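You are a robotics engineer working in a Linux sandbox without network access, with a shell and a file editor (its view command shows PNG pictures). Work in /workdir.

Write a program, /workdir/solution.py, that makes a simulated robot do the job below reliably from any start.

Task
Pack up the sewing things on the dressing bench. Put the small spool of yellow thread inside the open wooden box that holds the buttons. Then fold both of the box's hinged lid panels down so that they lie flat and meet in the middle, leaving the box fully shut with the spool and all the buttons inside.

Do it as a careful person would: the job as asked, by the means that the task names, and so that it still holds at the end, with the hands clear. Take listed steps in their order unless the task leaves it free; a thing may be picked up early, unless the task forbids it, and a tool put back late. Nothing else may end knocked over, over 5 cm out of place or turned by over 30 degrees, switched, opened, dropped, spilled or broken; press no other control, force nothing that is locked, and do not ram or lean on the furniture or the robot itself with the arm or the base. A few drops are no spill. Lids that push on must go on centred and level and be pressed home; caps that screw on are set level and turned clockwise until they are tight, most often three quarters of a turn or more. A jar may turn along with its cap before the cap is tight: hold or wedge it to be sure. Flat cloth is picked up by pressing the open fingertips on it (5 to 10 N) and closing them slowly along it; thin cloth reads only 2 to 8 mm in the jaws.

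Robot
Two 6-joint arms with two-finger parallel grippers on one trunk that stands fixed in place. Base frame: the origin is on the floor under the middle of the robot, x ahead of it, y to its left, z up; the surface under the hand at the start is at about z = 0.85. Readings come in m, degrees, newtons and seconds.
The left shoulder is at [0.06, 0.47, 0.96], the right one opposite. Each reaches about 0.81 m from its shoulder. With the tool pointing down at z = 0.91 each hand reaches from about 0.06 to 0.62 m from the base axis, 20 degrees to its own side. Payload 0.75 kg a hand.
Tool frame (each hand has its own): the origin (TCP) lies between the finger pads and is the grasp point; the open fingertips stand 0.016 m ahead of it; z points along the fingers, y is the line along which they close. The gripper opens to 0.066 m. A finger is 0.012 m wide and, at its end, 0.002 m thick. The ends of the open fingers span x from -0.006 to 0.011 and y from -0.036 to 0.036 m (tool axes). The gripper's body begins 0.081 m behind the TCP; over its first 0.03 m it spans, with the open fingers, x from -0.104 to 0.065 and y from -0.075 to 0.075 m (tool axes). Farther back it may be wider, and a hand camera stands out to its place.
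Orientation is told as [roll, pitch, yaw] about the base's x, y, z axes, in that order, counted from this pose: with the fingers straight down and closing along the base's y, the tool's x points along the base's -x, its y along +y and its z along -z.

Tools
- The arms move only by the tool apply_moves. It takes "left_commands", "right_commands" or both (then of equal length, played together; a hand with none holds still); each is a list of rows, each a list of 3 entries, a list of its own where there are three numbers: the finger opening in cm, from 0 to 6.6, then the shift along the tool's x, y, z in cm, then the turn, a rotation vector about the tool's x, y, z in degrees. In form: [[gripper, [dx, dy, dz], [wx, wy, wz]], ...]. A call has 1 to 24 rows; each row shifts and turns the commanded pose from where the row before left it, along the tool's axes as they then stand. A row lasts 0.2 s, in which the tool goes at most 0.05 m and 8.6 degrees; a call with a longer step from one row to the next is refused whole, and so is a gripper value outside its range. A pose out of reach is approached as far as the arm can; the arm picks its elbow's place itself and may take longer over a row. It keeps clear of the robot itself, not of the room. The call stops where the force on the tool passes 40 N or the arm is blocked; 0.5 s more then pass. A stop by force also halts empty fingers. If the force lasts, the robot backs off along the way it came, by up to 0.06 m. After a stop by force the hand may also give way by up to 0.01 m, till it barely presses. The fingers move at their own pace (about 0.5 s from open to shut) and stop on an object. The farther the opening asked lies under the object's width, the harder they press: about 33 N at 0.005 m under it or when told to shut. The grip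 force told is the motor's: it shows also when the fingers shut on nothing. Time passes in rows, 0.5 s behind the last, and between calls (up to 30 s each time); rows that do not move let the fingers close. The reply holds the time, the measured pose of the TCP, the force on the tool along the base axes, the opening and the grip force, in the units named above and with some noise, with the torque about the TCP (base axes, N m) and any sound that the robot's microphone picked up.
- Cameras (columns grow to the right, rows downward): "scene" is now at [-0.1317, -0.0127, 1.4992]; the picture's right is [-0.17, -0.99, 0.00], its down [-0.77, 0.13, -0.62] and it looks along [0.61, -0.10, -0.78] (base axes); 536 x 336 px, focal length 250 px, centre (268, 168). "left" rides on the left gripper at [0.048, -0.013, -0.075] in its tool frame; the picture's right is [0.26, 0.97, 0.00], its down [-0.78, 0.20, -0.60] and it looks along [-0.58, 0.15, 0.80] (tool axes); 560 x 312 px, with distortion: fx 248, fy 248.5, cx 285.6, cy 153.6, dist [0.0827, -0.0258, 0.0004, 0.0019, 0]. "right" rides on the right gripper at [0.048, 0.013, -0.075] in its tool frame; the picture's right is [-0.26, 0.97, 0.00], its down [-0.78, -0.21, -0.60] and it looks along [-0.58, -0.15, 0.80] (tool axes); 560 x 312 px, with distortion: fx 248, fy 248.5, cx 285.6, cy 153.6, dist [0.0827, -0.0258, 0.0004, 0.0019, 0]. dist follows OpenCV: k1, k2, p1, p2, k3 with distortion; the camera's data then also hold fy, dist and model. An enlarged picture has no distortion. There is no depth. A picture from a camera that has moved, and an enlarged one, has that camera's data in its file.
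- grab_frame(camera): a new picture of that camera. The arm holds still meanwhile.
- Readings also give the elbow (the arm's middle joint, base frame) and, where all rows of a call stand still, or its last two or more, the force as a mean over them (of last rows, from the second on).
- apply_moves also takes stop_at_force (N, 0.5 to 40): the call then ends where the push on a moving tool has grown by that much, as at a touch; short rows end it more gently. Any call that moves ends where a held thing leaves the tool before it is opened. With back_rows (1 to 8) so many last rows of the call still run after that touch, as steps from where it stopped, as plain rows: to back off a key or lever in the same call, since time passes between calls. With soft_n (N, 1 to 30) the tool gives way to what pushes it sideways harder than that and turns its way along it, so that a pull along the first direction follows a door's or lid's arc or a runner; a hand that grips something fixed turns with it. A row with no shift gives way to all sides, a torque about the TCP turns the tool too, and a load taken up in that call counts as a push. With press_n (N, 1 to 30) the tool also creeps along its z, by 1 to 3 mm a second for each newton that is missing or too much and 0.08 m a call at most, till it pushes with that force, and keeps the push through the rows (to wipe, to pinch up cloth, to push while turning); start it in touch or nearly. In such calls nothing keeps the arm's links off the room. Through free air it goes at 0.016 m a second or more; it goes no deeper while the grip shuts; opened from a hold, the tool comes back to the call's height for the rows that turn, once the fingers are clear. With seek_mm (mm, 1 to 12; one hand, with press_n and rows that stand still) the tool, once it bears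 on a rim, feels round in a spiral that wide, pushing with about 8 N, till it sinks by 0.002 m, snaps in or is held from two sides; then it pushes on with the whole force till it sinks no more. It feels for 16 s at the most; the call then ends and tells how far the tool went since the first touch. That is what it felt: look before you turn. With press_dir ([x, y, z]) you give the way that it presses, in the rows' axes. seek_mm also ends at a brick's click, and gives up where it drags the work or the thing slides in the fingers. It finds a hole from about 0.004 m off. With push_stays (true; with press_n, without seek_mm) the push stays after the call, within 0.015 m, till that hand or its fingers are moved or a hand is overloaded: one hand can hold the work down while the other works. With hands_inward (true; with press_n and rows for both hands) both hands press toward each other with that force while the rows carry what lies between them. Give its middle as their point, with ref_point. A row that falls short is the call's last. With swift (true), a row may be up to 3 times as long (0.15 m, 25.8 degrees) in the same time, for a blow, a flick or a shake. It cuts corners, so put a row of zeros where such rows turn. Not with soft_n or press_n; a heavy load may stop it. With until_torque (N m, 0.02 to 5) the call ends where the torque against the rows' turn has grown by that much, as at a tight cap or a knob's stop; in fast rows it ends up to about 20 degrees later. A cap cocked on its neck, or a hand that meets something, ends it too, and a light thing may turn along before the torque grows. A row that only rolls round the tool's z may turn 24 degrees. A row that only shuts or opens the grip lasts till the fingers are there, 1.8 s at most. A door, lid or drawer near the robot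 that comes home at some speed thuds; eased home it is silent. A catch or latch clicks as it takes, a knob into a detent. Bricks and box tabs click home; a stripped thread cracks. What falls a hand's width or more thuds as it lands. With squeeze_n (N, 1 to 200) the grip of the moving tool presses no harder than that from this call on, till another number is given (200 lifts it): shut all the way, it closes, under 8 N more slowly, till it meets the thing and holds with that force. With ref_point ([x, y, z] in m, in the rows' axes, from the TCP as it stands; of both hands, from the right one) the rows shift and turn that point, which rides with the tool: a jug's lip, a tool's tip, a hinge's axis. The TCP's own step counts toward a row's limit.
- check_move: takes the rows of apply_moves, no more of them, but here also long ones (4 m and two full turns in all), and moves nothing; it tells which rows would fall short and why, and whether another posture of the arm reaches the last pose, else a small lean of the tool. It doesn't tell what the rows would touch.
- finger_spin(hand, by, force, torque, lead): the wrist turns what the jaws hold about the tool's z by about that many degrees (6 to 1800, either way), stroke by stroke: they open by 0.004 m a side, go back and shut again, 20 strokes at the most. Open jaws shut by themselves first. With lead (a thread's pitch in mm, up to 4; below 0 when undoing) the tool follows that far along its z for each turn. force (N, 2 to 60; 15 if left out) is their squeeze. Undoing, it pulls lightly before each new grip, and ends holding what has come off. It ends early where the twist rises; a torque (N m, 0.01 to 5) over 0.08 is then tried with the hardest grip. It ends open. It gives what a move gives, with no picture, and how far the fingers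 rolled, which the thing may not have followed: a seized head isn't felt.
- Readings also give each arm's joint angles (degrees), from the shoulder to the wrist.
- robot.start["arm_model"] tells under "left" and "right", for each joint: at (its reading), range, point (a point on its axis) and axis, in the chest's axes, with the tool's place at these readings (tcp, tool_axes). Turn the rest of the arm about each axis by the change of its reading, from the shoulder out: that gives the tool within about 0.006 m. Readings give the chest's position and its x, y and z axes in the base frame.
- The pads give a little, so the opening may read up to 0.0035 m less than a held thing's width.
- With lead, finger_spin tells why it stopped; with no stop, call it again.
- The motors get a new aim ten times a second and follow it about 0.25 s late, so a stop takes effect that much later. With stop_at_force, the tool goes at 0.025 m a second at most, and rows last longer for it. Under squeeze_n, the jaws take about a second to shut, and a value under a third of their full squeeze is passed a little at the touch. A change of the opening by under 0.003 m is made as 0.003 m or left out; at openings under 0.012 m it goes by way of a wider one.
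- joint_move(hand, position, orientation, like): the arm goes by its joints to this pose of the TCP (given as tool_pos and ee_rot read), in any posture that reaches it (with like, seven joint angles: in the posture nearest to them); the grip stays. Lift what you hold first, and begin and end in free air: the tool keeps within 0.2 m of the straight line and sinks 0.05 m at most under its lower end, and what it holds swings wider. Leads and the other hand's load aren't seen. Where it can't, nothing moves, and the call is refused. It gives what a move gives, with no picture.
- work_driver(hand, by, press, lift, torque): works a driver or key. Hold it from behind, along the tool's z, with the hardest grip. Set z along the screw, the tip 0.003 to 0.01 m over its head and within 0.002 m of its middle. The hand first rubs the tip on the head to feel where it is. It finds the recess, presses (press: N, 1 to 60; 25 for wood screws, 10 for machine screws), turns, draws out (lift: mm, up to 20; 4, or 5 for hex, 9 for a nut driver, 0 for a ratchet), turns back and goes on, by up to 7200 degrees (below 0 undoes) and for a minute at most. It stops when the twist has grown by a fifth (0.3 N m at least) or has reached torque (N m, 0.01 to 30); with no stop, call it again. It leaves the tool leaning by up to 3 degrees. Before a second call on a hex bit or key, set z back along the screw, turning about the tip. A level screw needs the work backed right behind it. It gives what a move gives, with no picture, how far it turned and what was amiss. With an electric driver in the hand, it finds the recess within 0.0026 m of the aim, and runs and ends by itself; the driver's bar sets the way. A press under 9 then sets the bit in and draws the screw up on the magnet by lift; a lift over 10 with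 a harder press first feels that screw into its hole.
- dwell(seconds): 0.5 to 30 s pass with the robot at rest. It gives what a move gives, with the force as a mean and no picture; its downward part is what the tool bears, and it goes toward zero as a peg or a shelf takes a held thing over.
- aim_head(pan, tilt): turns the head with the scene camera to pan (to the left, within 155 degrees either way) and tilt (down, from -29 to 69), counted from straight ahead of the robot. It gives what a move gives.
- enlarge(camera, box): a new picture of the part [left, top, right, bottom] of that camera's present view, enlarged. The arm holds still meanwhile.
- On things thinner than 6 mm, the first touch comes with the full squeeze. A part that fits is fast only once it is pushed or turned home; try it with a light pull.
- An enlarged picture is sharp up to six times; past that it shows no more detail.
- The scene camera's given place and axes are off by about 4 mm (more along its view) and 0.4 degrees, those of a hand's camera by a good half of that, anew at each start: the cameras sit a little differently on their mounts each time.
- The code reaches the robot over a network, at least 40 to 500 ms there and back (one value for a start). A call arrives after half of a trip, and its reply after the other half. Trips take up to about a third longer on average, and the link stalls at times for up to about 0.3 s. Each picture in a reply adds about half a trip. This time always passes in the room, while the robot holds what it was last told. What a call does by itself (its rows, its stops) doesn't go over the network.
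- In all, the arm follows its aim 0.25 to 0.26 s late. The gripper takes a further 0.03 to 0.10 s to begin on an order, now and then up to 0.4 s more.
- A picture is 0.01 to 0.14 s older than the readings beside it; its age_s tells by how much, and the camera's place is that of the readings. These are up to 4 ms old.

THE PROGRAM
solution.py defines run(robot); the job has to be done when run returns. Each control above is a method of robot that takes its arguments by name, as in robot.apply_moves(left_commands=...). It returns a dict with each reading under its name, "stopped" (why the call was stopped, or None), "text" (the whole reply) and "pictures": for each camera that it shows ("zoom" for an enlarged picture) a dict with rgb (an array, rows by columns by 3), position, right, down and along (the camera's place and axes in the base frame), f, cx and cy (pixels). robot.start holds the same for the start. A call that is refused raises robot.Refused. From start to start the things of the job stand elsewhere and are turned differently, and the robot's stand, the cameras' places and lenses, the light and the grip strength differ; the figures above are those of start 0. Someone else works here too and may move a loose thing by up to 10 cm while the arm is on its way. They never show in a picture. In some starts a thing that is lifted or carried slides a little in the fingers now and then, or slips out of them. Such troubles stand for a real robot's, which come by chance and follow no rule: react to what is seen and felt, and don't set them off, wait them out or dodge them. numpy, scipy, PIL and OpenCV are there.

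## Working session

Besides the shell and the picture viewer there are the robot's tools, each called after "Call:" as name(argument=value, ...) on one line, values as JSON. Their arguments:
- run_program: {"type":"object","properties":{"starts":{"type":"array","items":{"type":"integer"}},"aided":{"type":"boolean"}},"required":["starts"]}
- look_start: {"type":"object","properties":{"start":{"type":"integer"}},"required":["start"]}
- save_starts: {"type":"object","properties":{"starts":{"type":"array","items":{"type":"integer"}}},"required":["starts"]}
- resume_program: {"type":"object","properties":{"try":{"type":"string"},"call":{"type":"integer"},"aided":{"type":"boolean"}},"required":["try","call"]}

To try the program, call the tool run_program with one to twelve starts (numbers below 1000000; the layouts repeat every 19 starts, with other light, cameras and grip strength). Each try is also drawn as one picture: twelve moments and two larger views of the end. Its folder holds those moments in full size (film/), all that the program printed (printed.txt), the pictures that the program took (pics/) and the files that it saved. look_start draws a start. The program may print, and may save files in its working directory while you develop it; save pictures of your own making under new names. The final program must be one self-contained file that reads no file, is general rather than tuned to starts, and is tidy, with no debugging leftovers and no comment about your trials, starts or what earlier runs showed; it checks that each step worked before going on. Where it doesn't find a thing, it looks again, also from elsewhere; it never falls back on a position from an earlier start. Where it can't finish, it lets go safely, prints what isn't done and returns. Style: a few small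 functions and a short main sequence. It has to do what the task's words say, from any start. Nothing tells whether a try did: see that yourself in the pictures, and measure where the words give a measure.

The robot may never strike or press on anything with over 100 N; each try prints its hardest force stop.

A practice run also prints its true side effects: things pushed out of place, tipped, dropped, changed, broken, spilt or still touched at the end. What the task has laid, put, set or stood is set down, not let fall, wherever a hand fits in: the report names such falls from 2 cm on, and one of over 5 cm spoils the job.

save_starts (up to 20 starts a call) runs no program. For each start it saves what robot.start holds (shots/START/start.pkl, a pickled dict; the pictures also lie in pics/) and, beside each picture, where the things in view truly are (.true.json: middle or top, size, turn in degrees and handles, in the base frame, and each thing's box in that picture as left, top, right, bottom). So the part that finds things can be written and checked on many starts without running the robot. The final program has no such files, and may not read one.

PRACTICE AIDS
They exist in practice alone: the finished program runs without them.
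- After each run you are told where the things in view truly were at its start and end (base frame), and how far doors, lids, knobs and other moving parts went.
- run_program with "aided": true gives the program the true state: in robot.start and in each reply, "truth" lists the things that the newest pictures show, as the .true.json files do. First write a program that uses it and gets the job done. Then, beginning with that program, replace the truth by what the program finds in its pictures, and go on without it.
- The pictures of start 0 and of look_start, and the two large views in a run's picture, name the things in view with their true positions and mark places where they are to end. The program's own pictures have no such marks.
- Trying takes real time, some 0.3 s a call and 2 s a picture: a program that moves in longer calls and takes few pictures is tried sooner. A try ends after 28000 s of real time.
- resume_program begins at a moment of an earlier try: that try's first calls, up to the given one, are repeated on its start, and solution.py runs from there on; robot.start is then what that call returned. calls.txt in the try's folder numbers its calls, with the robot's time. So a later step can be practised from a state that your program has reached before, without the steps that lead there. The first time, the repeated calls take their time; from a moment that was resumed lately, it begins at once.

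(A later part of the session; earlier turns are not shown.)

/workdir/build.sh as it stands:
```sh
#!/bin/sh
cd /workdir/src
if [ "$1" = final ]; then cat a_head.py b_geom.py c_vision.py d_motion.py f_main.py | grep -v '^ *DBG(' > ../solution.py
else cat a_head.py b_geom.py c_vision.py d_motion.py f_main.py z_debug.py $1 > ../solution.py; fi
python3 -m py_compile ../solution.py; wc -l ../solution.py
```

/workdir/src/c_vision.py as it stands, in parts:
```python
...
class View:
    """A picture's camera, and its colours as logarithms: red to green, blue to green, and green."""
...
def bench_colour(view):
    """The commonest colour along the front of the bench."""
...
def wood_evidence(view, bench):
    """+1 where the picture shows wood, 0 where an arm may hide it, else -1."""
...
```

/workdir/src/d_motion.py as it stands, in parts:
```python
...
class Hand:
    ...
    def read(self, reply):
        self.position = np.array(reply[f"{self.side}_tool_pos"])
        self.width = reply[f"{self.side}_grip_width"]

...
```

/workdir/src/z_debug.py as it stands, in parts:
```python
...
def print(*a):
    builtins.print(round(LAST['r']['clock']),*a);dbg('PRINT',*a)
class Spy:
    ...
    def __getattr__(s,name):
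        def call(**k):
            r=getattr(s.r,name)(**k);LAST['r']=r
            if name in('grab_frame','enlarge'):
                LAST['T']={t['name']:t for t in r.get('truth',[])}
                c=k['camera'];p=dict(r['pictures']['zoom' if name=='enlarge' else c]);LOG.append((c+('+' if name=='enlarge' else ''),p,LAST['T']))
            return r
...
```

Call:
run_program(starts=[0,1,2,3,4,5], aided=true)

```text
start 0: the program crashed; ended at 7 s after 5 calls; force stops 0; side effects: none; picture: runs/010_start0/film.png
truly, at the start (base frame, m): thread spool middle [0.481, -0.364, 0.872], turned 120.0 degrees; button box middle [0.36, -0.033, 0.885], turned 83.0 degrees; button box left lid middle [0.341, -0.176, 0.984], turned to 100.0 degrees (shut 0.0, open 100.0); button box right lid middle [0.379, 0.11, 0.984], turned to 100.0 degrees (shut 0.0, open 100.0); coat button middle [0.342, 0.06, 0.858], turned -97.0 degrees; coat button middle [0.347, 0.023, 0.858], turned -97.0 degrees; coat button middle [0.333, -0.011, 0.858], turned -97.0 degrees; coat button middle [0.391, 0.054, 0.858], turned -97.0 degrees; coat button middle [0.397, 0.017, 0.858], turned -97.0 degrees; coat button middle [0.338, -0.048, 0.858], turned -97.0 degrees; coat button middle [0.382, -0.018, 0.858], turned -97.0 degrees; coat button middle [0.323, -0.083, 0.858], turned -97.0 degrees; coat button middle [0.387, -0.055, 0.858], turned -97.0 degrees; coat button middle [0.329, -0.12, 0.858], turned -97.0 degrees; coat button middle [0.373, -0.089, 0.858], turned -97.0 degrees; coat button middle [0.378, -0.126, 0.858], turned -97.0 degrees
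truly, at the end (base frame, m): thread spool middle [0.481, -0.364, 0.872], turned 120.0 degrees; button box middle [0.36, -0.033, 0.885], turned 83.0 degrees; button box left lid middle [0.341, -0.176, 0.984], turned to 100.0 degrees (shut 0.0, open 100.0); button box right lid middle [0.379, 0.11, 0.984], turned to 100.0 degrees (shut 0.0, open 100.0); make-up mirror glass middle [0.595, -0.65, 1.035], turned to 0.0 degrees (shut 0.0, open 40.0); gel brush middle [0.545, -0.448, 0.855], turned -90.0 degrees; cleaning tablet middle [0.54, 0.409, 0.853], turned 180.0 degrees; small heated roller middle [0.575, 0.5, 0.88], turned 180.0 degrees; cleaning tablet middle [0.548, 0.377, 0.853], turned 180.0 degrees; cleaning tablet middle [0.54, 0.345, 0.853], turned 180.0 degrees; small heated roller middle [0.595, 0.445, 0.88], turned 180.0 degrees; press-on nail middle [0.57, -0.347, 0.867], turned -90.0 degrees; press-on nail middle [0.57, -0.331, 0.867], turned -90.0 degrees; press-on nail middle [0.57, -0.315, 0.867], turned -90.0 degrees; make-up mirror button middle [0.559, -0.644, 0.869], slid to -0.0 (shut 0.0, open 0.003); press-on nail stand middle [0.57, -0.315, 0.858], turned -90.0 degrees
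truly, parts that move: button box left lid turns from 0 (shut) to 100 (open) degrees: 100 at the start, 100 to 100 on the way, 100 at the end; button box right lid turns from 0 (shut) to 100 (open) degrees: 100 at the start, 100 to 100 on the way, 100 at the end; make-up mirror glass turns from 0 (shut) to 40 (open) degrees: 0 at the start, 0 to 0 on the way, 0 at the end; make-up mirror button slides from 0 (shut) to 3 (open) mm: -0 at the start, -0 to -0 on the way, -0 at the end
Traceback (most recent call last):
  File "solution.py", line 791, in run
    try: _run(Spy(robot))
         ~~~~^^^^^^^^^^^^
  File "solution.py", line 752, in run
    if not keep_at(pack_spool, 10, scene, hands):
           ~~~~~~~^^^^^^^^^^^^^^^^^^^^^^^^^^^^^^
  File "solution.py", line 740, in keep_at
    if step(scene, hands):
       ~~~~^^^^^^^^^^^^^^
  File "solution.py", line 681, in pack_spool
    scene.survey()
    ~~~~~~~~~~~~^^
  File "solution.py", line 493, in survey
    DBG("box", overlap, box)
    ~~~^^^^^^^^^^^^^^^^^^^^^
  File "solution.py", line 775, in DBG
    dbg(r['clock'],f'#{len(LOG)-1}',*map(f,a),*x)
        ~^^^^^^^^^
KeyError: 'clock'

start 1: the program crashed; ended at 7 s after 5 calls; force stops 0; side effects: none; picture: runs/010_start1/film.png
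truly, at the start (base frame, m): thread spool middle [0.292, -0.172, 0.872], turned -114.0 degrees; button box middle [0.309, 0.059, 0.885], turned 101.0 degrees; button box left lid middle [0.338, -0.083, 0.984], turned to 100.0 degrees (shut 0.0, open 100.0); button box right lid middle [0.281, 0.201, 0.984], turned to 100.0 degrees (shut 0.0, open 100.0); coat button middle [0.311, 0.151, 0.858], turned -79.0 degrees; coat button middle [0.262, 0.141, 0.858], turned -79.0 degrees; coat button middle [0.307, -0.033, 0.858], turned -79.0 degrees; coat button middle [0.328, 0.118, 0.858], turned -79.0 degrees; coat button middle [0.279, 0.108, 0.858], turned -79.0 degrees; coat button middle [0.29, 0.0, 0.858], turned -79.0 degrees; coat button middle [0.356, -0.023, 0.858], turned -79.0 degrees; coat button middle [0.325, 0.08, 0.858], turned -79.0 degrees; coat button middle [0.339, 0.01, 0.858], turned -79.0 degrees; coat button middle [0.293, 0.037, 0.858], turned -79.0 degrees; coat button middle [0.342, 0.047, 0.858], turned -79.0 degrees; brooch middle [0.513, 0.158, 0.858], turned 180.0 degrees
truly, at the end (base frame, m): thread spool middle [0.292, -0.172, 0.872], turned -114.0 degrees; button box middle [0.309, 0.059, 0.885], turned 101.0 degrees; button box left lid middle [0.338, -0.083, 0.984], turned to 100.0 degrees (shut 0.0, open 100.0); button box right lid middle [0.281, 0.201, 0.984], turned to 100.0 degrees (shut 0.0, open 100.0); make-up mirror glass middle [0.545, -0.6, 1.035], turned to 0.0 degrees (shut 0.0, open 40.0); cleaning tablet middle [0.49, 0.459, 0.853], turned 180.0 degrees; cleaning tablet middle [0.498, 0.427, 0.853], turned 180.0 degrees; cleaning tablet middle [0.49, 0.395, 0.853], turned 180.0 degrees; small heated roller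 middle [0.525, 0.55, 0.88], turned 180.0 degrees; gel brush middle [0.495, -0.398, 0.855], turned -90.0 degrees; small heated roller middle [0.545, 0.495, 0.88], turned 180.0 degrees; make-up mirror button middle [0.509, -0.594, 0.869], slid to -0.0 (shut 0.0, open 0.003); lit make-up mirror middle [0.545, -0.6, 0.943], turned -100.0 degrees; soaking beaker middle [0.555, 0.325, 0.893], turned 180.0 degrees; nail gel pot lid middle [0.565, -0.465, 0.854], turned 180.0 degrees; press-on nail middle [0.52, -0.297, 0.867], turned -90.0 degrees
truly, parts that move: button box left lid turns from 0 (shut) to 100 (open) degrees: 100 at the start, 100 to 100 on the way, 100 at the end; button box right lid turns from 0 (shut) to 100 (open) degrees: 100 at the start, 100 to 100 on the way, 100 at the end; make-up mirror glass turns from 0 (shut) to 40 (open) degrees: 0 at the start, 0 to 0 on the way, 0 at the end; make-up mirror button slides from 0 (shut) to 3 (open) mm: -0 at the start, -0 to -0 on the way, -0 at the end
Traceback (most recent call last):
  File "solution.py", line 791, in run
    try: _run(Spy(robot))
         ~~~~^^^^^^^^^^^^
  File "solution.py", line 752, in run
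    if not keep_at(pack_spool, 10, scene, hands):
           ~~~~~~~^^^^^^^^^^^^^^^^^^^^^^^^^^^^^^
  File "solution.py", line 740, in keep_at
    if step(scene, hands):
       ~~~~^^^^^^^^^^^^^^
  File "solution.py", line 681, in pack_spool
    scene.survey()
    ~~~~~~~~~~~~^^
  File "solution.py", line 493, in survey
    DBG("box", overlap, box)
    ~~~^^^^^^^^^^^^^^^^^^^^^
  File "solution.py", line 775, in DBG
    dbg(r['clock'],f'#{len(LOG)-1}',*map(f,a),*x)
        ~^^^^^^^^^
KeyError: 'clock'

start 2: the program crashed; ended at 7 s after 5 calls; force stops 0; side effects: none; picture: runs/010_start2/film.png
truly, at the start (base frame, m): thread spool middle [0.256, -0.277, 0.872], turned -106.0 degrees; button box middle [0.376, -0.059, 0.885], turned 95.0 degrees; button box left lid middle [0.388, -0.203, 0.984], turned to 100.0 degrees (shut 0.0, open 100.0); button box right lid middle [0.364, 0.085, 0.984], turned to 100.0 degrees (shut 0.0, open 100.0); coat button middle [0.339, 0.028, 0.858], turned -85.0 degrees; coat button middle [0.352, -0.007, 0.858], turned -85.0 degrees; coat button middle [0.364, -0.15, 0.858], turned -85.0 degrees; coat button middle [0.388, 0.032, 0.858], turned -85.0 degrees; coat button middle [0.345, -0.044, 0.858], turned -85.0 degrees; coat button middle [0.351, -0.115, 0.858], turned -85.0 degrees; coat button middle [0.401, -0.003, 0.858], turned -85.0 degrees; coat button middle [0.413, -0.146, 0.858], turned -85.0 degrees; coat button middle [0.394, -0.039, 0.858], turned -85.0 degrees; coat button middle [0.358, -0.079, 0.858], turned -85.0 degrees; coat button middle [0.4, -0.111, 0.858], turned -85.0 degrees; coat button middle [0.407, -0.074, 0.858], turned -85.0 degrees
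truly, at the end (base frame, m): thread spool middle [0.256, -0.277, 0.872], turned -106.0 degrees; button box middle [0.376, -0.059, 0.885], turned 95.0 degrees; button box left lid middle [0.388, -0.203, 0.984], turned to 100.0 degrees (shut 0.0, open 100.0); button box right lid middle [0.364, 0.085, 0.984], turned to 100.0 degrees (shut 0.0, open 100.0); make-up mirror glass middle [0.545, -0.6, 1.035], turned to 0.0 degrees (shut 0.0, open 40.0); cleaning tablet middle [0.49, 0.459, 0.853], turned -180.0 degrees; cleaning tablet middle [0.498, 0.427, 0.853], turned -180.0 degrees; cleaning tablet middle [0.49, 0.395, 0.853], turned -180.0 degrees; small heated roller middle [0.525, 0.55, 0.88], turned 180.0 degrees; gel brush middle [0.495, -0.398, 0.855], turned -90.0 degrees; small heated roller middle [0.545, 0.495, 0.88], turned 180.0 degrees; make-up mirror button middle [0.51, -0.594, 0.869], slid to -0.0 (shut 0.0, open 0.003); lit make-up mirror middle [0.545, -0.6, 0.943], turned -100.0 degrees; soaking beaker middle [0.555, 0.325, 0.893], turned -180.0 degrees; nail gel pot lid middle [0.565, -0.465, 0.854], turned -180.0 degrees; mouth guard middle [0.568, 0.418, 0.855], turned -120.0 degrees
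truly, parts that move: button box left lid turns from 0 (shut) to 100 (open) degrees: 100 at the start, 100 to 100 on the way, 100 at the end; button box right lid turns from 0 (shut) to 100 (open) degrees: 100 at the start, 100 to 100 on the way, 100 at the end; make-up mirror glass turns from 0 (shut) to 40 (open) degrees: 0 at the start, 0 to 0 on the way, 0 at the end; make-up mirror button slides from 0 (shut) to 3 (open) mm: -0 at the start, -0 to -0 on the way, -0 at the end
Traceback (most recent call last):
  File "solution.py", line 791, in run
    try: _run(Spy(robot))
         ~~~~^^^^^^^^^^^^
  File "solution.py", line 752, in run
    if not keep_at(pack_spool, 10, scene, hands):
           ~~~~~~~^^^^^^^^^^^^^^^^^^^^^^^^^^^^^^
  File "solution.py", line 740, in keep_at
    if step(scene, hands):
       ~~~~^^^^^^^^^^^^^^
  File "solution.py", line 681, in pack_spool
    scene.survey()
    ~~~~~~~~~~~~^^
  File "solution.py", line 493, in survey
    DBG("box", overlap, box)
    ~~~^^^^^^^^^^^^^^^^^^^^^
  File "solution.py", line 775, in DBG
    dbg(r['clock'],f'#{len(LOG)-1}',*map(f,a),*x)
        ~^^^^^^^^^
KeyError: 'clock'

start 3: the program crashed; ended at 8 s after 5 calls; force stops 0; side effects: none; picture: runs/010_start3/film.png
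truly, at the start (base frame, m): thread spool middle [0.409, -0.287, 0.872], turned 140.0 degrees; button box middle [0.411, 0.175, 0.885], turned 162.0 degrees; button box left lid middle [0.549, 0.13, 0.984], turned to 100.0 degrees (shut 0.0, open 100.0); button box right lid middle [0.274, 0.22, 0.984], turned to 100.0 degrees (shut 0.0, open 100.0); coat button middle [0.316, 0.174, 0.858], turned -18.0 degrees; coat button middle [0.332, 0.222, 0.858], turned -18.0 degrees; coat button middle [0.354, 0.173, 0.858], turned -18.0 degrees; coat button middle [0.369, 0.22, 0.858], turned -18.0 degrees; coat button middle [0.385, 0.152, 0.858], turned -18.0 degrees; coat button middle [0.4, 0.199, 0.858], turned -18.0 degrees; coat button middle [0.422, 0.15, 0.858], turned -18.0 degrees; coat button middle [0.437, 0.198, 0.858], turned -18.0 degrees; coat button middle [0.453, 0.13, 0.858], turned -18.0 degrees; coat button middle [0.469, 0.177, 0.858], turned -18.0 degrees; coat button middle [0.49, 0.128, 0.858], turned -18.0 degrees; coat button middle [0.506, 0.176, 0.858], turned -18.0 degrees
truly, at the end (base frame, m): thread spool middle [0.409, -0.287, 0.872], turned 140.0 degrees; button box middle [0.411, 0.175, 0.885], turned 162.0 degrees; button box left lid middle [0.549, 0.13, 0.984], turned to 100.0 degrees (shut 0.0, open 100.0); button box right lid middle [0.274, 0.22, 0.984], turned to 100.0 degrees (shut 0.0, open 100.0); make-up mirror glass middle [0.645, -0.55, 1.035], turned to 0.0 degrees (shut 0.0, open 40.0); coat button middle [0.332, 0.222, 0.858], turned -18.0 degrees; coat button middle [0.369, 0.22, 0.858], turned -18.0 degrees; coat button middle [0.4, 0.199, 0.858], turned -18.0 degrees; coat button middle [0.316, 0.174, 0.858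], turned -18.0 degrees; coat button middle [0.354, 0.173, 0.858], turned -18.0 degrees; cleaning tablet middle [0.59, 0.445, 0.853], turned 180.0 degrees; cleaning tablet middle [0.59, 0.509, 0.853], turned 180.0 degrees; coat button middle [0.437, 0.198, 0.858], turned -18.0 degrees; cleaning tablet middle [0.598, 0.477, 0.853], turned 180.0 degrees; make-up mirror button middle [0.609, -0.544, 0.869], slid to -0.0 (shut 0.0, open 0.003); coat button middle [0.385, 0.152, 0.858], turned -18.0 degrees
truly, parts that move: button box left lid turns from 0 (shut) to 100 (open) degrees: 100 at the start, 100 to 100 on the way, 100 at the end; button box right lid turns from 0 (shut) to 100 (open) degrees: 100 at the start, 100 to 100 on the way, 100 at the end; make-up mirror glass turns from 0 (shut) to 40 (open) degrees: 0 at the start, 0 to 0 on the way, 0 at the end; make-up mirror button slides from 0 (shut) to 3 (open) mm: -0 at the start, -0 to -0 on the way, -0 at the end
Traceback (most recent call last):
  File "solution.py", line 791, in run
    try: _run(Spy(robot))
         ~~~~^^^^^^^^^^^^
  File "solution.py", line 752, in run
    if not keep_at(pack_spool, 10, scene, hands):
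           ~~~~~~~^^^^^^^^^^^^^^^^^^^^^^^^^^^^^^
  File "solution.py", line 740, in keep_at
    if step(scene, hands):
       ~~~~^^^^^^^^^^^^^^
  File "solution.py", line 681, in pack_spool
    scene.survey()
    ~~~~~~~~~~~~^^
  File "solution.py", line 493, in survey
    DBG("box", overlap, box)
    ~~~^^^^^^^^^^^^^^^^^^^^^
  File "solution.py", line 775, in DBG
    dbg(r['clock'],f'#{len(LOG)-1}',*map(f,a),*x)
        ~^^^^^^^^^
KeyError: 'clock'

start 4: the program crashed; ended at 4 s after 5 calls; force stops 0; side effects: none; picture: runs/010_start4/film.png
truly, at the start (base frame, m): thread spool middle [0.303, -0.313, 0.872], turned 106.0 degrees; button box middle [0.304, -0.098, 0.885], turned 98.0 degrees; button box left lid middle [0.323, -0.241, 0.984], turned to 100.0 degrees (shut 0.0, open 100.0); button box right lid middle [0.285, 0.045, 0.984], turned to 100.0 degrees (shut 0.0, open 100.0); coat button middle [0.296, -0.19, 0.858], turned -82.0 degrees; coat button middle [0.345, -0.183, 0.858], turned -82.0 degrees; coat button middle [0.281, -0.155, 0.858], turned -82.0 degrees; coat button middle [0.331, -0.149, 0.858], turned -82.0 degrees; small heated roller middle [0.525, 0.5, 0.88], turned 180.0 degrees; cleaning tablet middle [0.49, 0.409, 0.853], turned -180.0 degrees; coat button middle [0.287, -0.118, 0.858], turned -82.0 degrees; small heated roller middle [0.545, 0.445, 0.88], turned 180.0 degrees; cleaning tablet middle [0.498, 0.377, 0.853], turned -180.0 degrees; coat button middle [0.336, -0.112, 0.858], turned -83.0 degrees; cleaning tablet middle [0.49, 0.345, 0.853], turned -180.0 degrees; coat button middle [0.272, -0.084, 0.858], turned -82.0 degrees
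truly, at the end (base frame, m): thread spool middle [0.303, -0.313, 0.872], turned 106.0 degrees; button box middle [0.304, -0.098, 0.885], turned 98.0 degrees; button box left lid middle [0.323, -0.241, 0.984], turned to 100.0 degrees (shut 0.0, open 100.0); button box right lid middle [0.285, 0.045, 0.984], turned to 100.0 degrees (shut 0.0, open 100.0); make-up mirror glass middle [0.545, -0.65, 1.035], turned to 0.0 degrees (shut 0.0, open 40.0); gel brush middle [0.495, -0.448, 0.855], turned -90.0 degrees; small heated roller middle [0.525, 0.5, 0.88], turned 180.0 degrees; cleaning tablet middle [0.49, 0.409, 0.853], turned -180.0 degrees; small heated roller middle [0.545, 0.445, 0.88], turned 180.0 degrees; cleaning tablet middle [0.498, 0.377, 0.853], turned -180.0 degrees; make-up mirror button middle [0.51, -0.644, 0.869], slid to -0.0 (shut 0.0, open 0.003); coat button middle [0.296, -0.19, 0.858], turned -82.0 degrees; press-on nail stand middle [0.52, -0.315, 0.858], turned -90.0 degrees; nail gel pot lid middle [0.565, -0.515, 0.854], turned -180.0 degrees; nail gel pot middle [0.575, -0.455, 0.86], turned -90.0 degrees; coat button middle [0.345, -0.183, 0.858], turned -82.0 degrees
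truly, parts that move: button box left lid turns from 0 (shut) to 100 (open) degrees: 100 at the start, 100 to 100 on the way, 100 at the end; button box right lid turns from 0 (shut) to 100 (open) degrees: 100 at the start, 100 to 100 on the way, 100 at the end; make-up mirror glass turns from 0 (shut) to 40 (open) degrees: 0 at the start, 0 to 0 on the way, 0 at the end; make-up mirror button slides from 0 (shut) to 3 (open) mm: -0 at the start, -0 to -0 on the way, -0 at the end
Traceback (most recent call last):
  File "solution.py", line 791, in run
    try: _run(Spy(robot))
         ~~~~^^^^^^^^^^^^
  File "solution.py", line 752, in run
    if not keep_at(pack_spool, 10, scene, hands):
           ~~~~~~~^^^^^^^^^^^^^^^^^^^^^^^^^^^^^^
  File "solution.py", line 740, in keep_at
    if step(scene, hands):
       ~~~~^^^^^^^^^^^^^^
  File "solution.py", line 681, in pack_spool
    scene.survey()
    ~~~~~~~~~~~~^^
  File "solution.py", line 493, in survey
    DBG("box", overlap, box)
    ~~~^^^^^^^^^^^^^^^^^^^^^
  File "solution.py", line 775, in DBG
    dbg(r['clock'],f'#{len(LOG)-1}',*map(f,a),*x)
        ~^^^^^^^^^
KeyError: 'clock'

start 5: the program crashed; ended at 9 s after 5 calls; force stops 0; side effects: none; picture: runs/010_start5/film.png
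truly, at the start (base frame, m): thread spool middle [0.369, -0.445, 0.872], turned -22.0 degrees; button box middle [0.3, 0.006, 0.885], turned -42.0 degrees; button box left lid middle [0.193, 0.103, 0.984], turned to 100.0 degrees (shut 0.0, open 100.0); button box right lid middle [0.407, -0.091, 0.984], turned to 100.0 degrees (shut 0.0, open 100.0); coat button middle [0.28, 0.065, 0.858], turned 138.0 degrees; coat button middle [0.3, 0.033, 0.858], turned 138.0 degrees; coat button middle [0.247, 0.028, 0.858], turned 138.0 degrees; coat button middle [0.266, -0.004, 0.858], turned 138.0 degrees; coat button middle [0.334, 0.016, 0.858], turned 138.0 degrees; coat button middle [0.213, 0.045, 0.858], turned 138.0 degrees; coat button middle [0.3, -0.021, 0.858], turned 138.0 degrees; coat button middle [0.32, -0.053, 0.858], turned 138.0 degrees; coat button middle [0.353, -0.016, 0.858], turned 138.0 degrees; coat button middle [0.353, -0.069, 0.858], turned 138.0 degrees; coat button middle [0.387, -0.033, 0.858], turned 138.0 degrees; brooch middle [0.513, 0.058, 0.858], turned 180.0 degrees
truly, at the end (base frame, m): thread spool middle [0.369, -0.445, 0.872], turned -22.0 degrees; button box middle [0.3, 0.006, 0.885], turned -42.0 degrees; button box left lid middle [0.193, 0.103, 0.984], turned to 100.0 degrees (shut 0.0, open 100.0); button box right lid middle [0.407, -0.091, 0.984], turned to 100.0 degrees (shut 0.0, open 100.0); small heated roller middle [0.525, 0.45, 0.88], turned 180.0 degrees; gel brush middle [0.495, -0.498, 0.855], turned -90.0 degrees; make-up mirror glass middle [0.545, -0.7, 1.035], turned to 0.0 degrees (shut 0.0, open 40.0); press-on nail middle [0.52, -0.397, 0.867], turned -90.0 degrees; cleaning tablet middle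 [0.49, 0.359, 0.853], turned -180.0 degrees; press-on nail middle [0.52, -0.381, 0.867], turned -90.0 degrees; small heated roller middle [0.545, 0.395, 0.88], turned 180.0 degrees; press-on nail middle [0.52, -0.365, 0.867], turned -90.0 degrees; press-on nail middle [0.52, -0.349, 0.867], turned -90.0 degrees; press-on nail stand middle [0.52, -0.365, 0.858], turned -90.0 degrees; cleaning tablet middle [0.498, 0.327, 0.853], turned -180.0 degrees; press-on nail middle [0.52, -0.333, 0.867], turned -90.0 degrees
truly, parts that move: button box left lid turns from 0 (shut) to 100 (open) degrees: 100 at the start, 100 to 100 on the way, 100 at the end; button box right lid turns from 0 (shut) to 100 (open) degrees: 100 at the start, 100 to 100 on the way, 100 at the end; make-up mirror glass turns from 0 (shut) to 40 (open) degrees: 0 at the start, 0 to 0 on the way, 0 at the end
Traceback (most recent call last):
  File "solution.py", line 791, in run
    try: _run(Spy(robot))
         ~~~~^^^^^^^^^^^^
  File "solution.py", line 752, in run
    if not keep_at(pack_spool, 10, scene, hands):
           ~~~~~~~^^^^^^^^^^^^^^^^^^^^^^^^^^^^^^
  File "solution.py", line 740, in keep_at
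    if step(scene, hands):
       ~~~~^^^^^^^^^^^^^^
  File "solution.py", line 681, in pack_spool
    scene.survey()
    ~~~~~~~~~~~~^^
  File "solution.py", line 493, in survey
    DBG("box", overlap, box)
    ~~~^^^^^^^^^^^^^^^^^^^^^
  File "solution.py", line 775, in DBG
    dbg(r['clock'],f'#{len(LOG)-1}',*map(f,a),*x)
        ~^^^^^^^^^
KeyError: 'clock'
```

```bash
cd /workdir && sed -i "s/r=getattr(s.r,name)(\*\*k);LAST\['r'\]=r/r=getattr(s.r,name)(**k)\n            if 'clock' in r: LAST['r']=r/" src/z_debug.py && ./build.sh
```

```text
793 ../solution.py
```

Call:
run_program(starts=[3], aided=true)

```text
start 3: the program ran to its end; ended at 261 s after 216 calls; force stops 0; side effects: none; picture: runs/011_start3/film.png
truly, at the start (base frame, m): thread spool middle [0.409, -0.287, 0.872], turned 140.0 degrees; button box middle [0.411, 0.175, 0.885], turned 162.0 degrees; button box left lid middle [0.549, 0.13, 0.984], turned to 100.0 degrees (shut 0.0, open 100.0); button box right lid middle [0.274, 0.22, 0.984], turned to 100.0 degrees (shut 0.0, open 100.0); coat button middle [0.316, 0.174, 0.858], turned -18.0 degrees; coat button middle [0.332, 0.222, 0.858], turned -18.0 degrees; coat button middle [0.354, 0.173, 0.858], turned -18.0 degrees; coat button middle [0.369, 0.22, 0.858], turned -18.0 degrees; coat button middle [0.385, 0.152, 0.858], turned -18.0 degrees; coat button middle [0.4, 0.199, 0.858], turned -18.0 degrees; coat button middle [0.422, 0.15, 0.858], turned -18.0 degrees; coat button middle [0.437, 0.198, 0.858], turned -18.0 degrees; coat button middle [0.453, 0.13, 0.858], turned -18.0 degrees; coat button middle [0.469, 0.177, 0.858], turned -18.0 degrees; coat button middle [0.49, 0.128, 0.858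], turned -18.0 degrees; coat button middle [0.506, 0.176, 0.858], turned -18.0 degrees
truly, at the end (base frame, m): thread spool middle [0.422, 0.163, 0.873], turned -163.0 degrees; button box middle [0.407, 0.171, 0.885], turned 160.0 degrees; button box left lid middle [0.468, 0.149, 0.924], turned to -0.0 degrees (shut 0.0, open 100.0); button box right lid middle [0.272, 0.221, 0.984], turned to 100.0 degrees (shut 0.0, open 100.0); make-up mirror glass middle [0.645, -0.55, 1.035], turned to 0.0 degrees (shut 0.0, open 40.0); coat button middle [0.398, 0.196, 0.858], turned -20.0 degrees; coat button middle [0.313, 0.174, 0.858], turned -20.0 degrees; coat button middle [0.35, 0.171, 0.858], turned -20.0 degrees; cleaning tablet middle [0.59, 0.445, 0.853], turned 180.0 degrees; coat button middle [0.436, 0.195, 0.858], turned -21.0 degrees; cleaning tablet middle [0.598, 0.477, 0.853], turned 180.0 degrees; make-up mirror button middle [0.609, -0.544, 0.869], slid to -0.0 (shut 0.0, open 0.003); coat button middle [0.381, 0.149, 0.858], turned -20.0 degrees
truly, parts that move: button box left lid turns from 0 (shut) to 100 (open) degrees: 100 at the start, -0 to 100 on the way, -0 at the end; button box right lid turns from 0 (shut) to 100 (open) degrees: 100 at the start, 100 to 100 on the way, 100 at the end; make-up mirror glass turns from 0 (shut) to 40 (open) degrees: 0 at the start, 0 to 0 on the way, 0 at the end; make-up mirror button slides from 0 (shut) to 3 (open) mm: -0 at the start, -0 to -0 on the way, -0 at the end; teeth drawer slides from 0 (shut) to 380 (open) mm: 0 at the start, 0 to 0 on the way, 0 at the end; soaps drawer slides from 0 (shut) to 380 (open) mm: 0 at the start, 0 to 0 on the way, 0 at the end; ultrasonic cleaner start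 button slides from 0 (shut) to 3 (open) mm: -0 at the start, -0 to -0 on the way, -0 at the end; ultrasonic cleaner lid turns from 0 (shut) to 95 (open) degrees: -0 at the start, -0 to -0 on the way, -0 at the end
17 Starting over: the spool is not where it was seen.
38 Starting over: the right hand stopped short: stopped in row 3 (right hand): the held thing left the tool; the commanded pose is now the measured one.
197 Starting over: the box is not to be seen.
209 Starting over: the box is not to be seen.
222 Starting over: the box is not to be seen.
234 Starting over: the box is not to be seen.
247 Starting over: the box is not to be seen.
260 Starting over: the box is not to be seen.
260 Not done: the spool is in the box, but the lids do not both lie flat.
```

```bash
cd /workdir && grep -v '^   ' runs/011_start3/dbg.txt | cut -c1-200 | head -60; grep -n "heard" runs/011_start3/dbg.txt | cut -c1-250
```

```text
7.5 #1 box 0.746 [  0.422   0.17  165.75  100.    100.   ] err [10.7 -4.8  3.8]
7.5 #3 spool scene 0.967 [ 0.402 -0.28   0.877  0.     0.     1.   ] err [-7.  7.  5.] tilt 0 140.0
7.5 #3 plan right [ 0.402 -0.28   0.885 29.049 10.   ] [ 0.38   0.02   0.885 56.853 10.   ]
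16.6 #4 spool right 0.925 [ 0.416 -0.382  0.875  0.     0.     1.   ] err [-16.  -3.   3.] tilt 0 135.0
PRINT Starting over: the spool is not where it was seen.
21.7 #6 box 0.752 [  0.42    0.171 164.    100.    100.   ] err [ 9.1 -3.8  2. ]
21.7 #6 plan right [ 0.416 -0.382  0.883 13.877 10.   ] [ 0.38   0.02   0.883 56.853 10.   ]
29.4 #7 spool right 0.923 [ 0.423 -0.383  0.881  0.     0.     1.   ] err [-9. -4.  9.] tilt 0 135.0
32.6 #8 spool right 0.919 [ 0.424 -0.387  0.88   0.     0.     1.   ] err [-8. -8.  8.] tilt 0 135.0
PRINT Starting over: the right hand stopped short: stopped in row 3 (right hand): the held thing left the tool; the commanded pose is now the measured one.
44.0 #10 box 0.747 [  0.42    0.171 165.    100.    100.   ] err [ 9.1 -4.   3. ]
44.0 #12 spool scene 0.945 [ 0.507 -0.395  0.868  0.856  0.517  0.   ] err [-9.  8.  4.] tilt 90 -62.0
44.0 #12 plan right [ 0.507 -0.395  0.876 31.11  10.   ] [ 0.38   0.02   0.876 56.853 10.   ]
53.2 #13 spool right 0.954 [ 0.508 -0.407  0.872  0.894  0.448  0.   ] err [-8. -4.  8.] tilt 90 -62.0
58.2 #14 spool right 0.919 [ 0.511 -0.413  0.87   0.902  0.433  0.   ] err [ -5. -10.   6.] tilt 90 -62.0
69.2 #15 check 0.646 0.643 [  0.424   0.171 165.    100.    100.   ] err [13.1 -4.   3. ]
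90.8 #15 set down [ 0.003 -0.001  0.002]
93.1 #16 spool right 0.953 [0.384 0.026 0.87  0.543 0.839 0.   ] err [ -3. -11.   6.] tilt 90 -32.0
99.7 #18 box 0.743 [  0.419   0.173 163.5   100.    100.   ] err [ 8.1 -2.4  1.5]
99.7 #20 spool scene 0.948 [0.381 0.039 0.867 0.508 0.861 0.   ] err [-6.  2.  3.] tilt 90 -32.0
99.7 #20 plan left [   0.381    0.039    0.875 -120.546    0.   ] [  0.419   0.173   0.881 -84.629   0.   ]
113.5 #21 spool left 0.966 [0.387 0.042 0.87  0.489 0.872 0.   ] err [0. 5. 6.] tilt 90 -32.0
116.8 #22 spool left 0.898 [0.388 0.041 0.866 0.453 0.891 0.   ] err [1. 4. 2.] tilt 90 -32.0
124.7 #23 check 0.611 0.606 [  0.419   0.17  165.75  100.    100.   ] err [ 8.1 -5.4  3.8]
153.4 #23 set down [ 0.01  -0.002 -0.007]
156.4 #24 spool left 0.926 [ 0.42   0.174  0.881 -0.094  0.996  0.   ] err [-1.  7.  8.] tilt 97 -161.0
162.2 #26 box 0.735 [  0.416   0.173 164.25  100.    100.   ] err [ 8.9 -2.9  2.2]
162.2 #26 lid left 1
170.8 #27 check 0.729 0.727 [  0.416   0.17  164.25  100.    100.   ] err [ 8.9 -5.9  2.2]
181.2 #27 lid down 0.001
187.4 #29 box 0.687 [  0.411   0.17  161.25  100.      0.   ] err [ 4.  -1.4  1.2]
187.4 #30 box 0.234 [  0.731  -0.532 154.25  100.      0.   ] err [ 324.3 -703.4   -5.8]
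190.6 #32 box 0.681 [  0.416   0.167 159.875 100.      0.   ] err [ 9.1 -3.8 -0.1]
190.6 #33 box 0.233 [  0.728  -0.56  144.375 100.      0.   ] err [ 321.4 -730.6  -15.6]
193.9 #35 box 0.674 [  0.41    0.171 161.25  100.      0.   ] err [ 2.8 -0.2  1.2]
193.9 #36 box 0.672 [  0.411   0.168 162.625 100.      0.   ] err [ 4.  -3.   2.6]
196.9 #38 box 0.68 [  0.41    0.167 162.25  100.      0.   ] err [ 2.6 -3.7  2.2]
196.9 #39 box 0.238 [  0.73   -0.544 148.    100.      0.   ] err [ 322.6 -715.4  -12. ]
PRINT Starting over: the box is not to be seen.
199.8 #41 box 0.686 [  0.412   0.168 162.    100.      0.   ] err [ 4.5 -2.6  2. ]
199.8 #42 box 0.233 [  0.73   -0.532 154.875 100.      0.   ] err [ 322.7 -703.3   -5.1]
202.9 #44 box 0.68 [  0.418   0.166 160.25  100.      0.   ] err [11.4 -4.8  0.2]
202.9 #45 box 0.232 [  0.735  -0.535 154.25  100.      0.   ] err [ 328.4 -706.4   -5.8]
206.3 #47 box 0.674 [  0.411   0.169 163.25  100.      0.   ] err [ 3.8 -2.5  3.2]
206.3 #48 box 0.67 [  0.412   0.169 162.    100.      0.   ] err [ 5.2 -1.9  2. ]
209.4 #50 box 0.68 [  0.41    0.168 161.75  100.      0.   ] err [ 3.1 -3.3  1.8]
209.4 #51 box 0.238 [  0.729  -0.532 154.375 100.      0.   ] err [ 322.5 -703.4   -5.6]
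PRINT Starting over: the box is not to be seen.
212.3 #53 box 0.683 [  0.413   0.169 161.5   100.      0.   ] err [ 6.3 -1.7  1.5]
212.3 #54 box 0.234 [  0.726  -0.553 144.25  100.      0.   ] err [ 318.9 -724.1  -15.8]
215.4 #56 box 0.678 [  0.42    0.166 160.25  100.      0.   ] err [13.  -4.9  0.2]
215.4 #57 box 0.234 [  0.733  -0.538 156.125 100.      0.   ] err [ 326.3 -708.9   -3.9]
218.7 #59 box 0.676 [  0.407   0.171 161.25  100.      0.   ] err [ 0.1 -0.2  1.2]
218.7 #60 box 0.668 [  0.414   0.166 164.75  100.      0.   ] err [ 7.5 -5.5  4.8]
221.8 #62 box 0.68 [  0.412   0.168 162.375 100.      0.   ] err [ 4.6 -2.7  2.4]
221.8 #63 box 0.24 [  0.73   -0.541 149.25  100.      0.   ] err [ 323.  -712.   -10.8]
PRINT Starting over: the box is not to be seen.
224.7 #65 box 0.686 [  0.414   0.167 161.875 100.      0.   ] err [ 6.8 -3.6  1.9]
224.7 #66 box 0.236 [  0.73   -0.533 155.    100.      0.   ] err [ 323.4 -703.9   -5. ]
227.8 #68 box 0.681 [  0.416   0.168 159.5   100.      0.   ] err [ 9.1 -2.9 -0.5]
112:    178.4 l [  0.456   0.209   0.956 -63.442   0.   ] lag [  2.   2. -14.] w 0.0 F [19.9, -12.0, 2.2] ['heard: thud']
```

View /workdir/runs/011_start3/film.png

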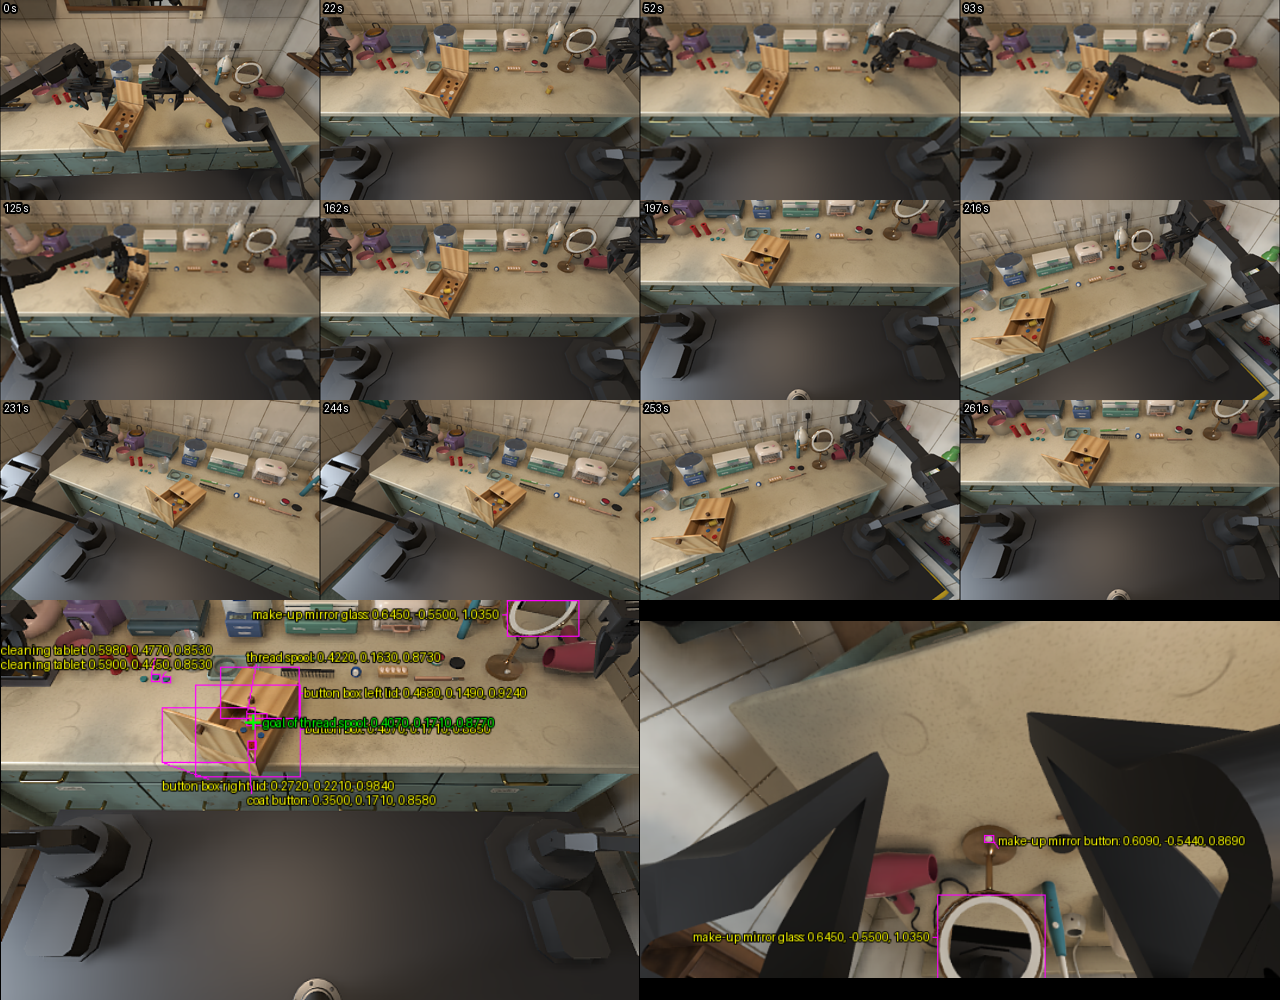

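```bash
cd /workdir && sed -n '14,32p;64,122p' runs/011_start3/dbg.txt | cut -c1-150; cat > tw.py <<'EOF'
import sys,time,pickle,glob
exec(''.join(open(f'src/{f}.py').read() for f in('a_head','b_geom','c_vision')))
L=pickle.load(open('runs/011_start3/log.pkl','rb'))
ims=[]
for i in (0,28):
    bench=bench_colour(View(L[i][1]));v=View(L[i+1][1]);print(bench)
    ev=wood_evidence(v,bench);c=v.colour-bench
    ims.append(np.hstack([L[i+1][1]['rgb'][...,::-1],np.dstack([(ev*120+128).astype(np.uint8)]*3),np.dstack([np.clip((0.7*c[...,0]-0.7*c[...,1])*500+50,0,255).astype(np.uint8)]*3)]))
cv2.imwrite('pics/a.png',np.vstack(ims))
EOF
python3 tw.py
```

```text
    24.8 r [ 0.28 -0.47  1.15  0.    0.  ] lag [ 4. -3. -4.] w 0.052 F [2.4, 0.6, -5.2] 
    27.8 r [ 0.401 -0.386  0.972 13.877 10.   ] lag [-2. -1.  5.] w 0.052 F [0.8, 1.0, 6.3] 
    29.4 r [ 0.41  -0.383  0.927 13.877 10.   ] lag [-2.  1.  5.] w 0.052 F [1.6, -1.8, 6.3] 
29.4 #7 spool right 0.923 [ 0.423 -0.383  0.881  0.     0.     1.   ] err [-9. -4.  9.] tilt 0 135.0
    31.6 r [ 0.424 -0.383  0.884 13.877 10.   ] lag [-1.  3.  5.] w 0.052 F [0.4, 1.0, 6.2] 
    32.6 r [ 0.424 -0.385  0.883 13.877 10.   ] lag [-1.  3.  4.] w 0.052 F [2.2, 1.0, 6.8] 
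32.6 #8 spool right 0.919 [ 0.424 -0.387  0.88   0.     0.     1.   ] err [-8. -8.  8.] tilt 0 135.0
    34.1 r [ 0.425 -0.39   0.884 13.877 10.   ] lag [-1.  4.  3.] w 0.052 F [-7.1, -0.3, 2.3] 
    36.1 r [ 0.425 -0.39   0.884 13.877 10.   ] lag [-1.  4.  3.] w 0.0268 F [-6.8, -0.7, 2.7] 
    37.9 r [ 0.409 -0.39   0.977 13.877 10.   ] lag [  6.   1. -78.] w 0.0 F [-1.8, -2.6, -1.0] ['stopped in row 3 (right hand): the held thing left t
PRINT Starting over: the right hand stopped short: stopped in row 3 (right hand): the held thing left the tool; the commanded pose is now the measured
    39.6 r [ 0.407 -0.391  0.958 13.6    8.4  ] lag [ -2.  -2. -10.] w 0.0 F [2.1, -2.2, -8.9] 
    42.8 r [ 0.28 -0.47  1.15  0.    0.  ] lag [ 1. -0. -7.] w 0.0 F [2.4, 1.5, -7.6] 
44.0 #10 box 0.747 [  0.42    0.171 165.    100.    100.   ] err [ 9.1 -4.   3. ]
44.0 #12 spool scene 0.945 [ 0.507 -0.395  0.868  0.856  0.517  0.   ] err [-9.  8.  4.] tilt 90 -62.0
44.0 #12 plan right [ 0.507 -0.395  0.876 31.11  10.   ] [ 0.38   0.02   0.876 56.853 10.   ]
    48.4 r [ 0.28 -0.47  1.15  0.    0.  ] lag [ 0. -0. -4.] w 0.0516 F [3.2, -0.5, -2.6] 
    51.7 r [ 0.493 -0.403  0.964 31.11  10.   ] lag [-1. -1.  5.] w 0.0516 F [2.1, -0.3, 5.9] 
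    53.2 r [ 0.5   -0.398  0.92  31.11  10.   ] lag [-0. -2.  7.] w 0.0516 F [1.6, -0.1, 6.0] 
99.7 #18 box 0.743 [  0.419   0.173 163.5   100.    100.   ] err [ 8.1 -2.4  1.5]
99.7 #20 spool scene 0.948 [0.381 0.039 0.867 0.508 0.861 0.   ] err [-6.  2.  3.] tilt 90 -32.0
99.7 #20 plan left [   0.381    0.039    0.875 -120.546    0.   ] [  0.419   0.173   0.881 -84.629   0.   ]
    103.2 l [0.28 0.47 1.15 0.   0.  ] lag [ 2.  3. -1.] w 0.052 F [3.0, -0.3, 2.6] 
    108.8 l [   0.381    0.039    0.965 -120.546    0.   ] lag [ 0.  2. 10.] w 0.052 F [3.2, -3.8, 7.4] 
    110.6 l [   0.381    0.037    0.916 -120.546    0.   ] lag [2. 1. 7.] w 0.052 F [2.8, -3.7, 7.0] 
    111.5 l [   0.38     0.038    0.918 -120.546    0.   ] lag [ 2. -0.  4.] w 0.052 F [5.6, -5.2, 5.7] 
    112.5 l [   0.379    0.04     0.921 -120.546    0.   ] lag [ 2.  0. -2.] w 0.052 F [7.7, -10.6, 4.3] 
    113.5 l [   0.38     0.039    0.928 -120.546    0.   ] lag [ 0.  2. -6.] w 0.052 F [-9.9, 15.3, -6.2] 
113.5 #21 spool left 0.966 [0.387 0.042 0.87  0.489 0.872 0.   ] err [0. 5. 6.] tilt 90 -32.0
    115.6 l [   0.387    0.04     0.884 -120.546    0.   ] lag [-2. -1.  8.] w 0.052 F [2.9, -3.7, 5.2] 
    116.8 l [   0.39     0.043    0.87  -120.546    0.   ] lag [-2. -2.  6.] w 0.052 F [2.2, -4.1, 5.5] 
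116.8 #22 spool left 0.898 [0.388 0.041 0.866 0.453 0.891 0.   ] err [1. 4. 2.] tilt 90 -32.0
    118.9 l [   0.39     0.043    0.87  -120.546    0.   ] lag [-2. -1.  5.] w 0.0286 F [5.9, -8.8, 9.7] 
    121.2 l [   0.388    0.041    0.964 -120.546    0.   ] lag [  0.   2. -17.] w 0.0286 F [-4.9, 6.1, -7.1] 
    124.7 l [  0.419   0.173   0.971 -84.629   0.   ] lag [ 2.  0. -9.] w 0.0286 F [15.3, -10.5, 3.2] 
124.7 #23 check 0.611 0.606 [  0.419   0.17  165.75  100.    100.   ] err [ 8.1 -5.4  3.8]
    126.7 l [  0.417   0.172   0.93  -84.629   0.   ] lag [1. 1. 2.] w 0.0286 F [4.9, -3.8, 5.7] 
    127.9 l [  0.418   0.172   0.919 -84.629   0.   ] lag [ 1. -0.  5.] w 0.0286 F [2.2, -1.2, 6.0] 
    128.9 l [  0.418   0.173   0.916 -84.629   0.   ] lag [ 0. -0.  5.] w 0.0286 F [2.1, -2.4, 6.4] 
    130.4 l [  0.418   0.173   0.89  -84.629   0.   ] lag [0. 0. 6.] w 0.0286 F [2.1, -1.7, 5.8] 
    131.8 l [  0.418   0.173   0.887 -84.629   0.   ] lag [ 1. -1.  5.] w 0.0286 F [2.7, -1.2, 7.1] 
    133.2 l [  0.418   0.173   0.884 -84.629   0.   ] lag [ 1. -1.  6.] w 0.0286 F [2.9, -1.7, 6.4] 
    134.5 l [  0.418   0.173   0.881 -84.629   0.   ] lag [ 1. -1.  6.] w 0.0286 F [2.8, -3.1, 6.4] 
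    135.9 l [  0.418   0.173   0.878 -84.629   0.   ] lag [ 1. -1.  6.] w 0.0286 F [2.5, -2.0, 6.3] 
    137.3 l [  0.418   0.173   0.875 -84.629   0.   ] lag [ 1. -1.  7.] w 0.0286 F [4.4, -4.4, 9.7] 
    138.7 l [  0.418   0.173   0.872 -84.629   0.   ] lag [ 1. -2. 10.] w 0.0286 F [3.6, -3.5, 11.3] 
    140.0 l [  0.418   0.173   0.869 -84.629   0.   ] lag [ 2. -2. 12.] w 0.0286 F [5.9, -5.7, 15.7] 
    141.4 l [  0.418   0.173   0.866 -84.629   0.   ] lag [ 3. -2. 14.] w 0.028 F [4.7, -3.5, 12.9] 
    142.8 l [  0.418   0.173   0.863 -84.629   0.   ] lag [ 4. -2. 16.] w 0.0276 F [-5.0, 5.0, 13.1] 
    144.1 l [  0.418   0.173   0.86  -84.629   0.   ] lag [ 4. -2. 18.] w 0.0276 F [2.2, -0.9, 18.7] 
    145.5 l [  0.418   0.173   0.857 -84.629   0.   ] lag [ 5. -3. 20.] w 0.0276 F [2.8, -2.4, 20.2] 
    146.8 l [  0.418   0.173   0.854 -84.629   0.   ] lag [ 5. -3. 21.] w 0.0276 F [1.1, -0.9, 20.3] 
    148.2 l [  0.418   0.173   0.851 -84.629   0.   ] lag [ 5. -3. 22.] w 0.0258 F [4.8, -2.5, 28.6] 
    149.6 l [  0.418   0.173   0.848 -84.629   0.   ] lag [ 5. -3. 25.] w 0.0258 F [4.7, -3.6, 32.6] 
    150.9 l [  0.418   0.173   0.845 -84.629   0.   ] lag [ 5. -3. 28.] w 0.0258 F [0.2, 0.4, 34.2] 
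    151.9 l [  0.418   0.173   0.848 -84.629   0.   ] lag [ 5. -3. 25.] w 0.0258 F [-4.3, 3.6, 28.9] 
    153.4 l [  0.418   0.173   0.848 -84.629   0.   ] lag [11. -2. 26.] w 0.0508 F [-3.1, 5.2, 20.9] 
153.4 #23 set down [ 0.01  -0.002 -0.007]
    156.4 l [  0.419   0.173   0.971 -84.629   0.   ] lag [  1.   2. -19.] w 0.052 F [-0.7, 0.2, -8.6] 
156.4 #24 spool left 0.926 [ 0.42   0.174  0.881 -0.094  0.996  0.   ] err [-1.  7.  8.] tilt 97 -161.0
    160.9 l [0.28 0.47 1.15 0.   0.  ] lag [ 3.  1. -7.] w 0.052 F [1.4, -1.1, -8.5] 
162.2 #26 box 0.735 [  0.416   0.173 164.25  100.    100.   ] err [ 8.9 -2.9  2.2]
162.2 #26 lid left 1
    165.2 l [0.28 0.47 1.15 0.   0.  ] lag [ 3.  2. -5.] w 0.0 F [3.8, 0.0, -3.1] 
    170.8 l [  0.648   0.163   1.025 -58.091  52.   ] lag [0. 1. 4.] w 0.0 F [4.6, -0.3, 7.1] 
170.8 #27 check 0.729 0.727 [  0.416   0.17  164.25  100.    100.   ] err [ 8.9 -5.9  2.2]
    176.9 l [  0.467   0.205   0.987 -63.023   0.   ] lag [  2.   1. -14.] w 0.0 F [22.0, -13.0, 4.2] 
    178.4 l [  0.456   0.209   0.956 -63.442   0.   ] lag [  2.   2. -14.] w 0.0 F [19.9, -12.0, 2.2] ['heard: thud']
    179.8 l [  0.456   0.209   0.953 -63.442   0.   ] lag [  1.   2. -10.] w 0.0 F [18.5, -12.1, 3.7] 
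    181.2 l [  0.456   0.209   0.95  -63.442   0.   ] lag [ 1.  2. -7.] w 0.0 F [13.8, -8.2, 2.3] 
181.2 #27 lid down 0.001
    182.7 l [  0.456   0.209   1.016 -63.442   0.   ] lag [ -1.   2. -17.] w 0.0 F [-1.6, 0.9, -8.6] 
    186.1 l [0.28 0.47 1.15 0.   0.  ] lag [  4.   3. -10.] w 0.0 F [0.8, -0.7, -8.8] 
187.4 #29 box 0.687 [  0.411   0.17  161.25  100.      0.   ] err [ 4.  -1.4  1.2]
187.4 #30 box 0.234 [  0.731  -0.532 154.25  100.      0.   ] err [ 324.3 -703.4   -5.8]
190.6 #32 box 0.681 [  0.416   0.167 159.875 100.      0.   ] err [ 9.1 -3.8 -0.1]
190.6 #33 box 0.233 [  0.728  -0.56  144.375 100.      0.   ] err [ 321.4 -730.6  -15.6]
193.9 #35 box 0.674 [  0.41    0.171 161.25  100.      0.   ] err [ 2.8 -0.2  1.2]
[ 0.13156563 -0.24580714  5.0195704 ]
[ 0.13168606 -0.24680883  5.025732  ]
```

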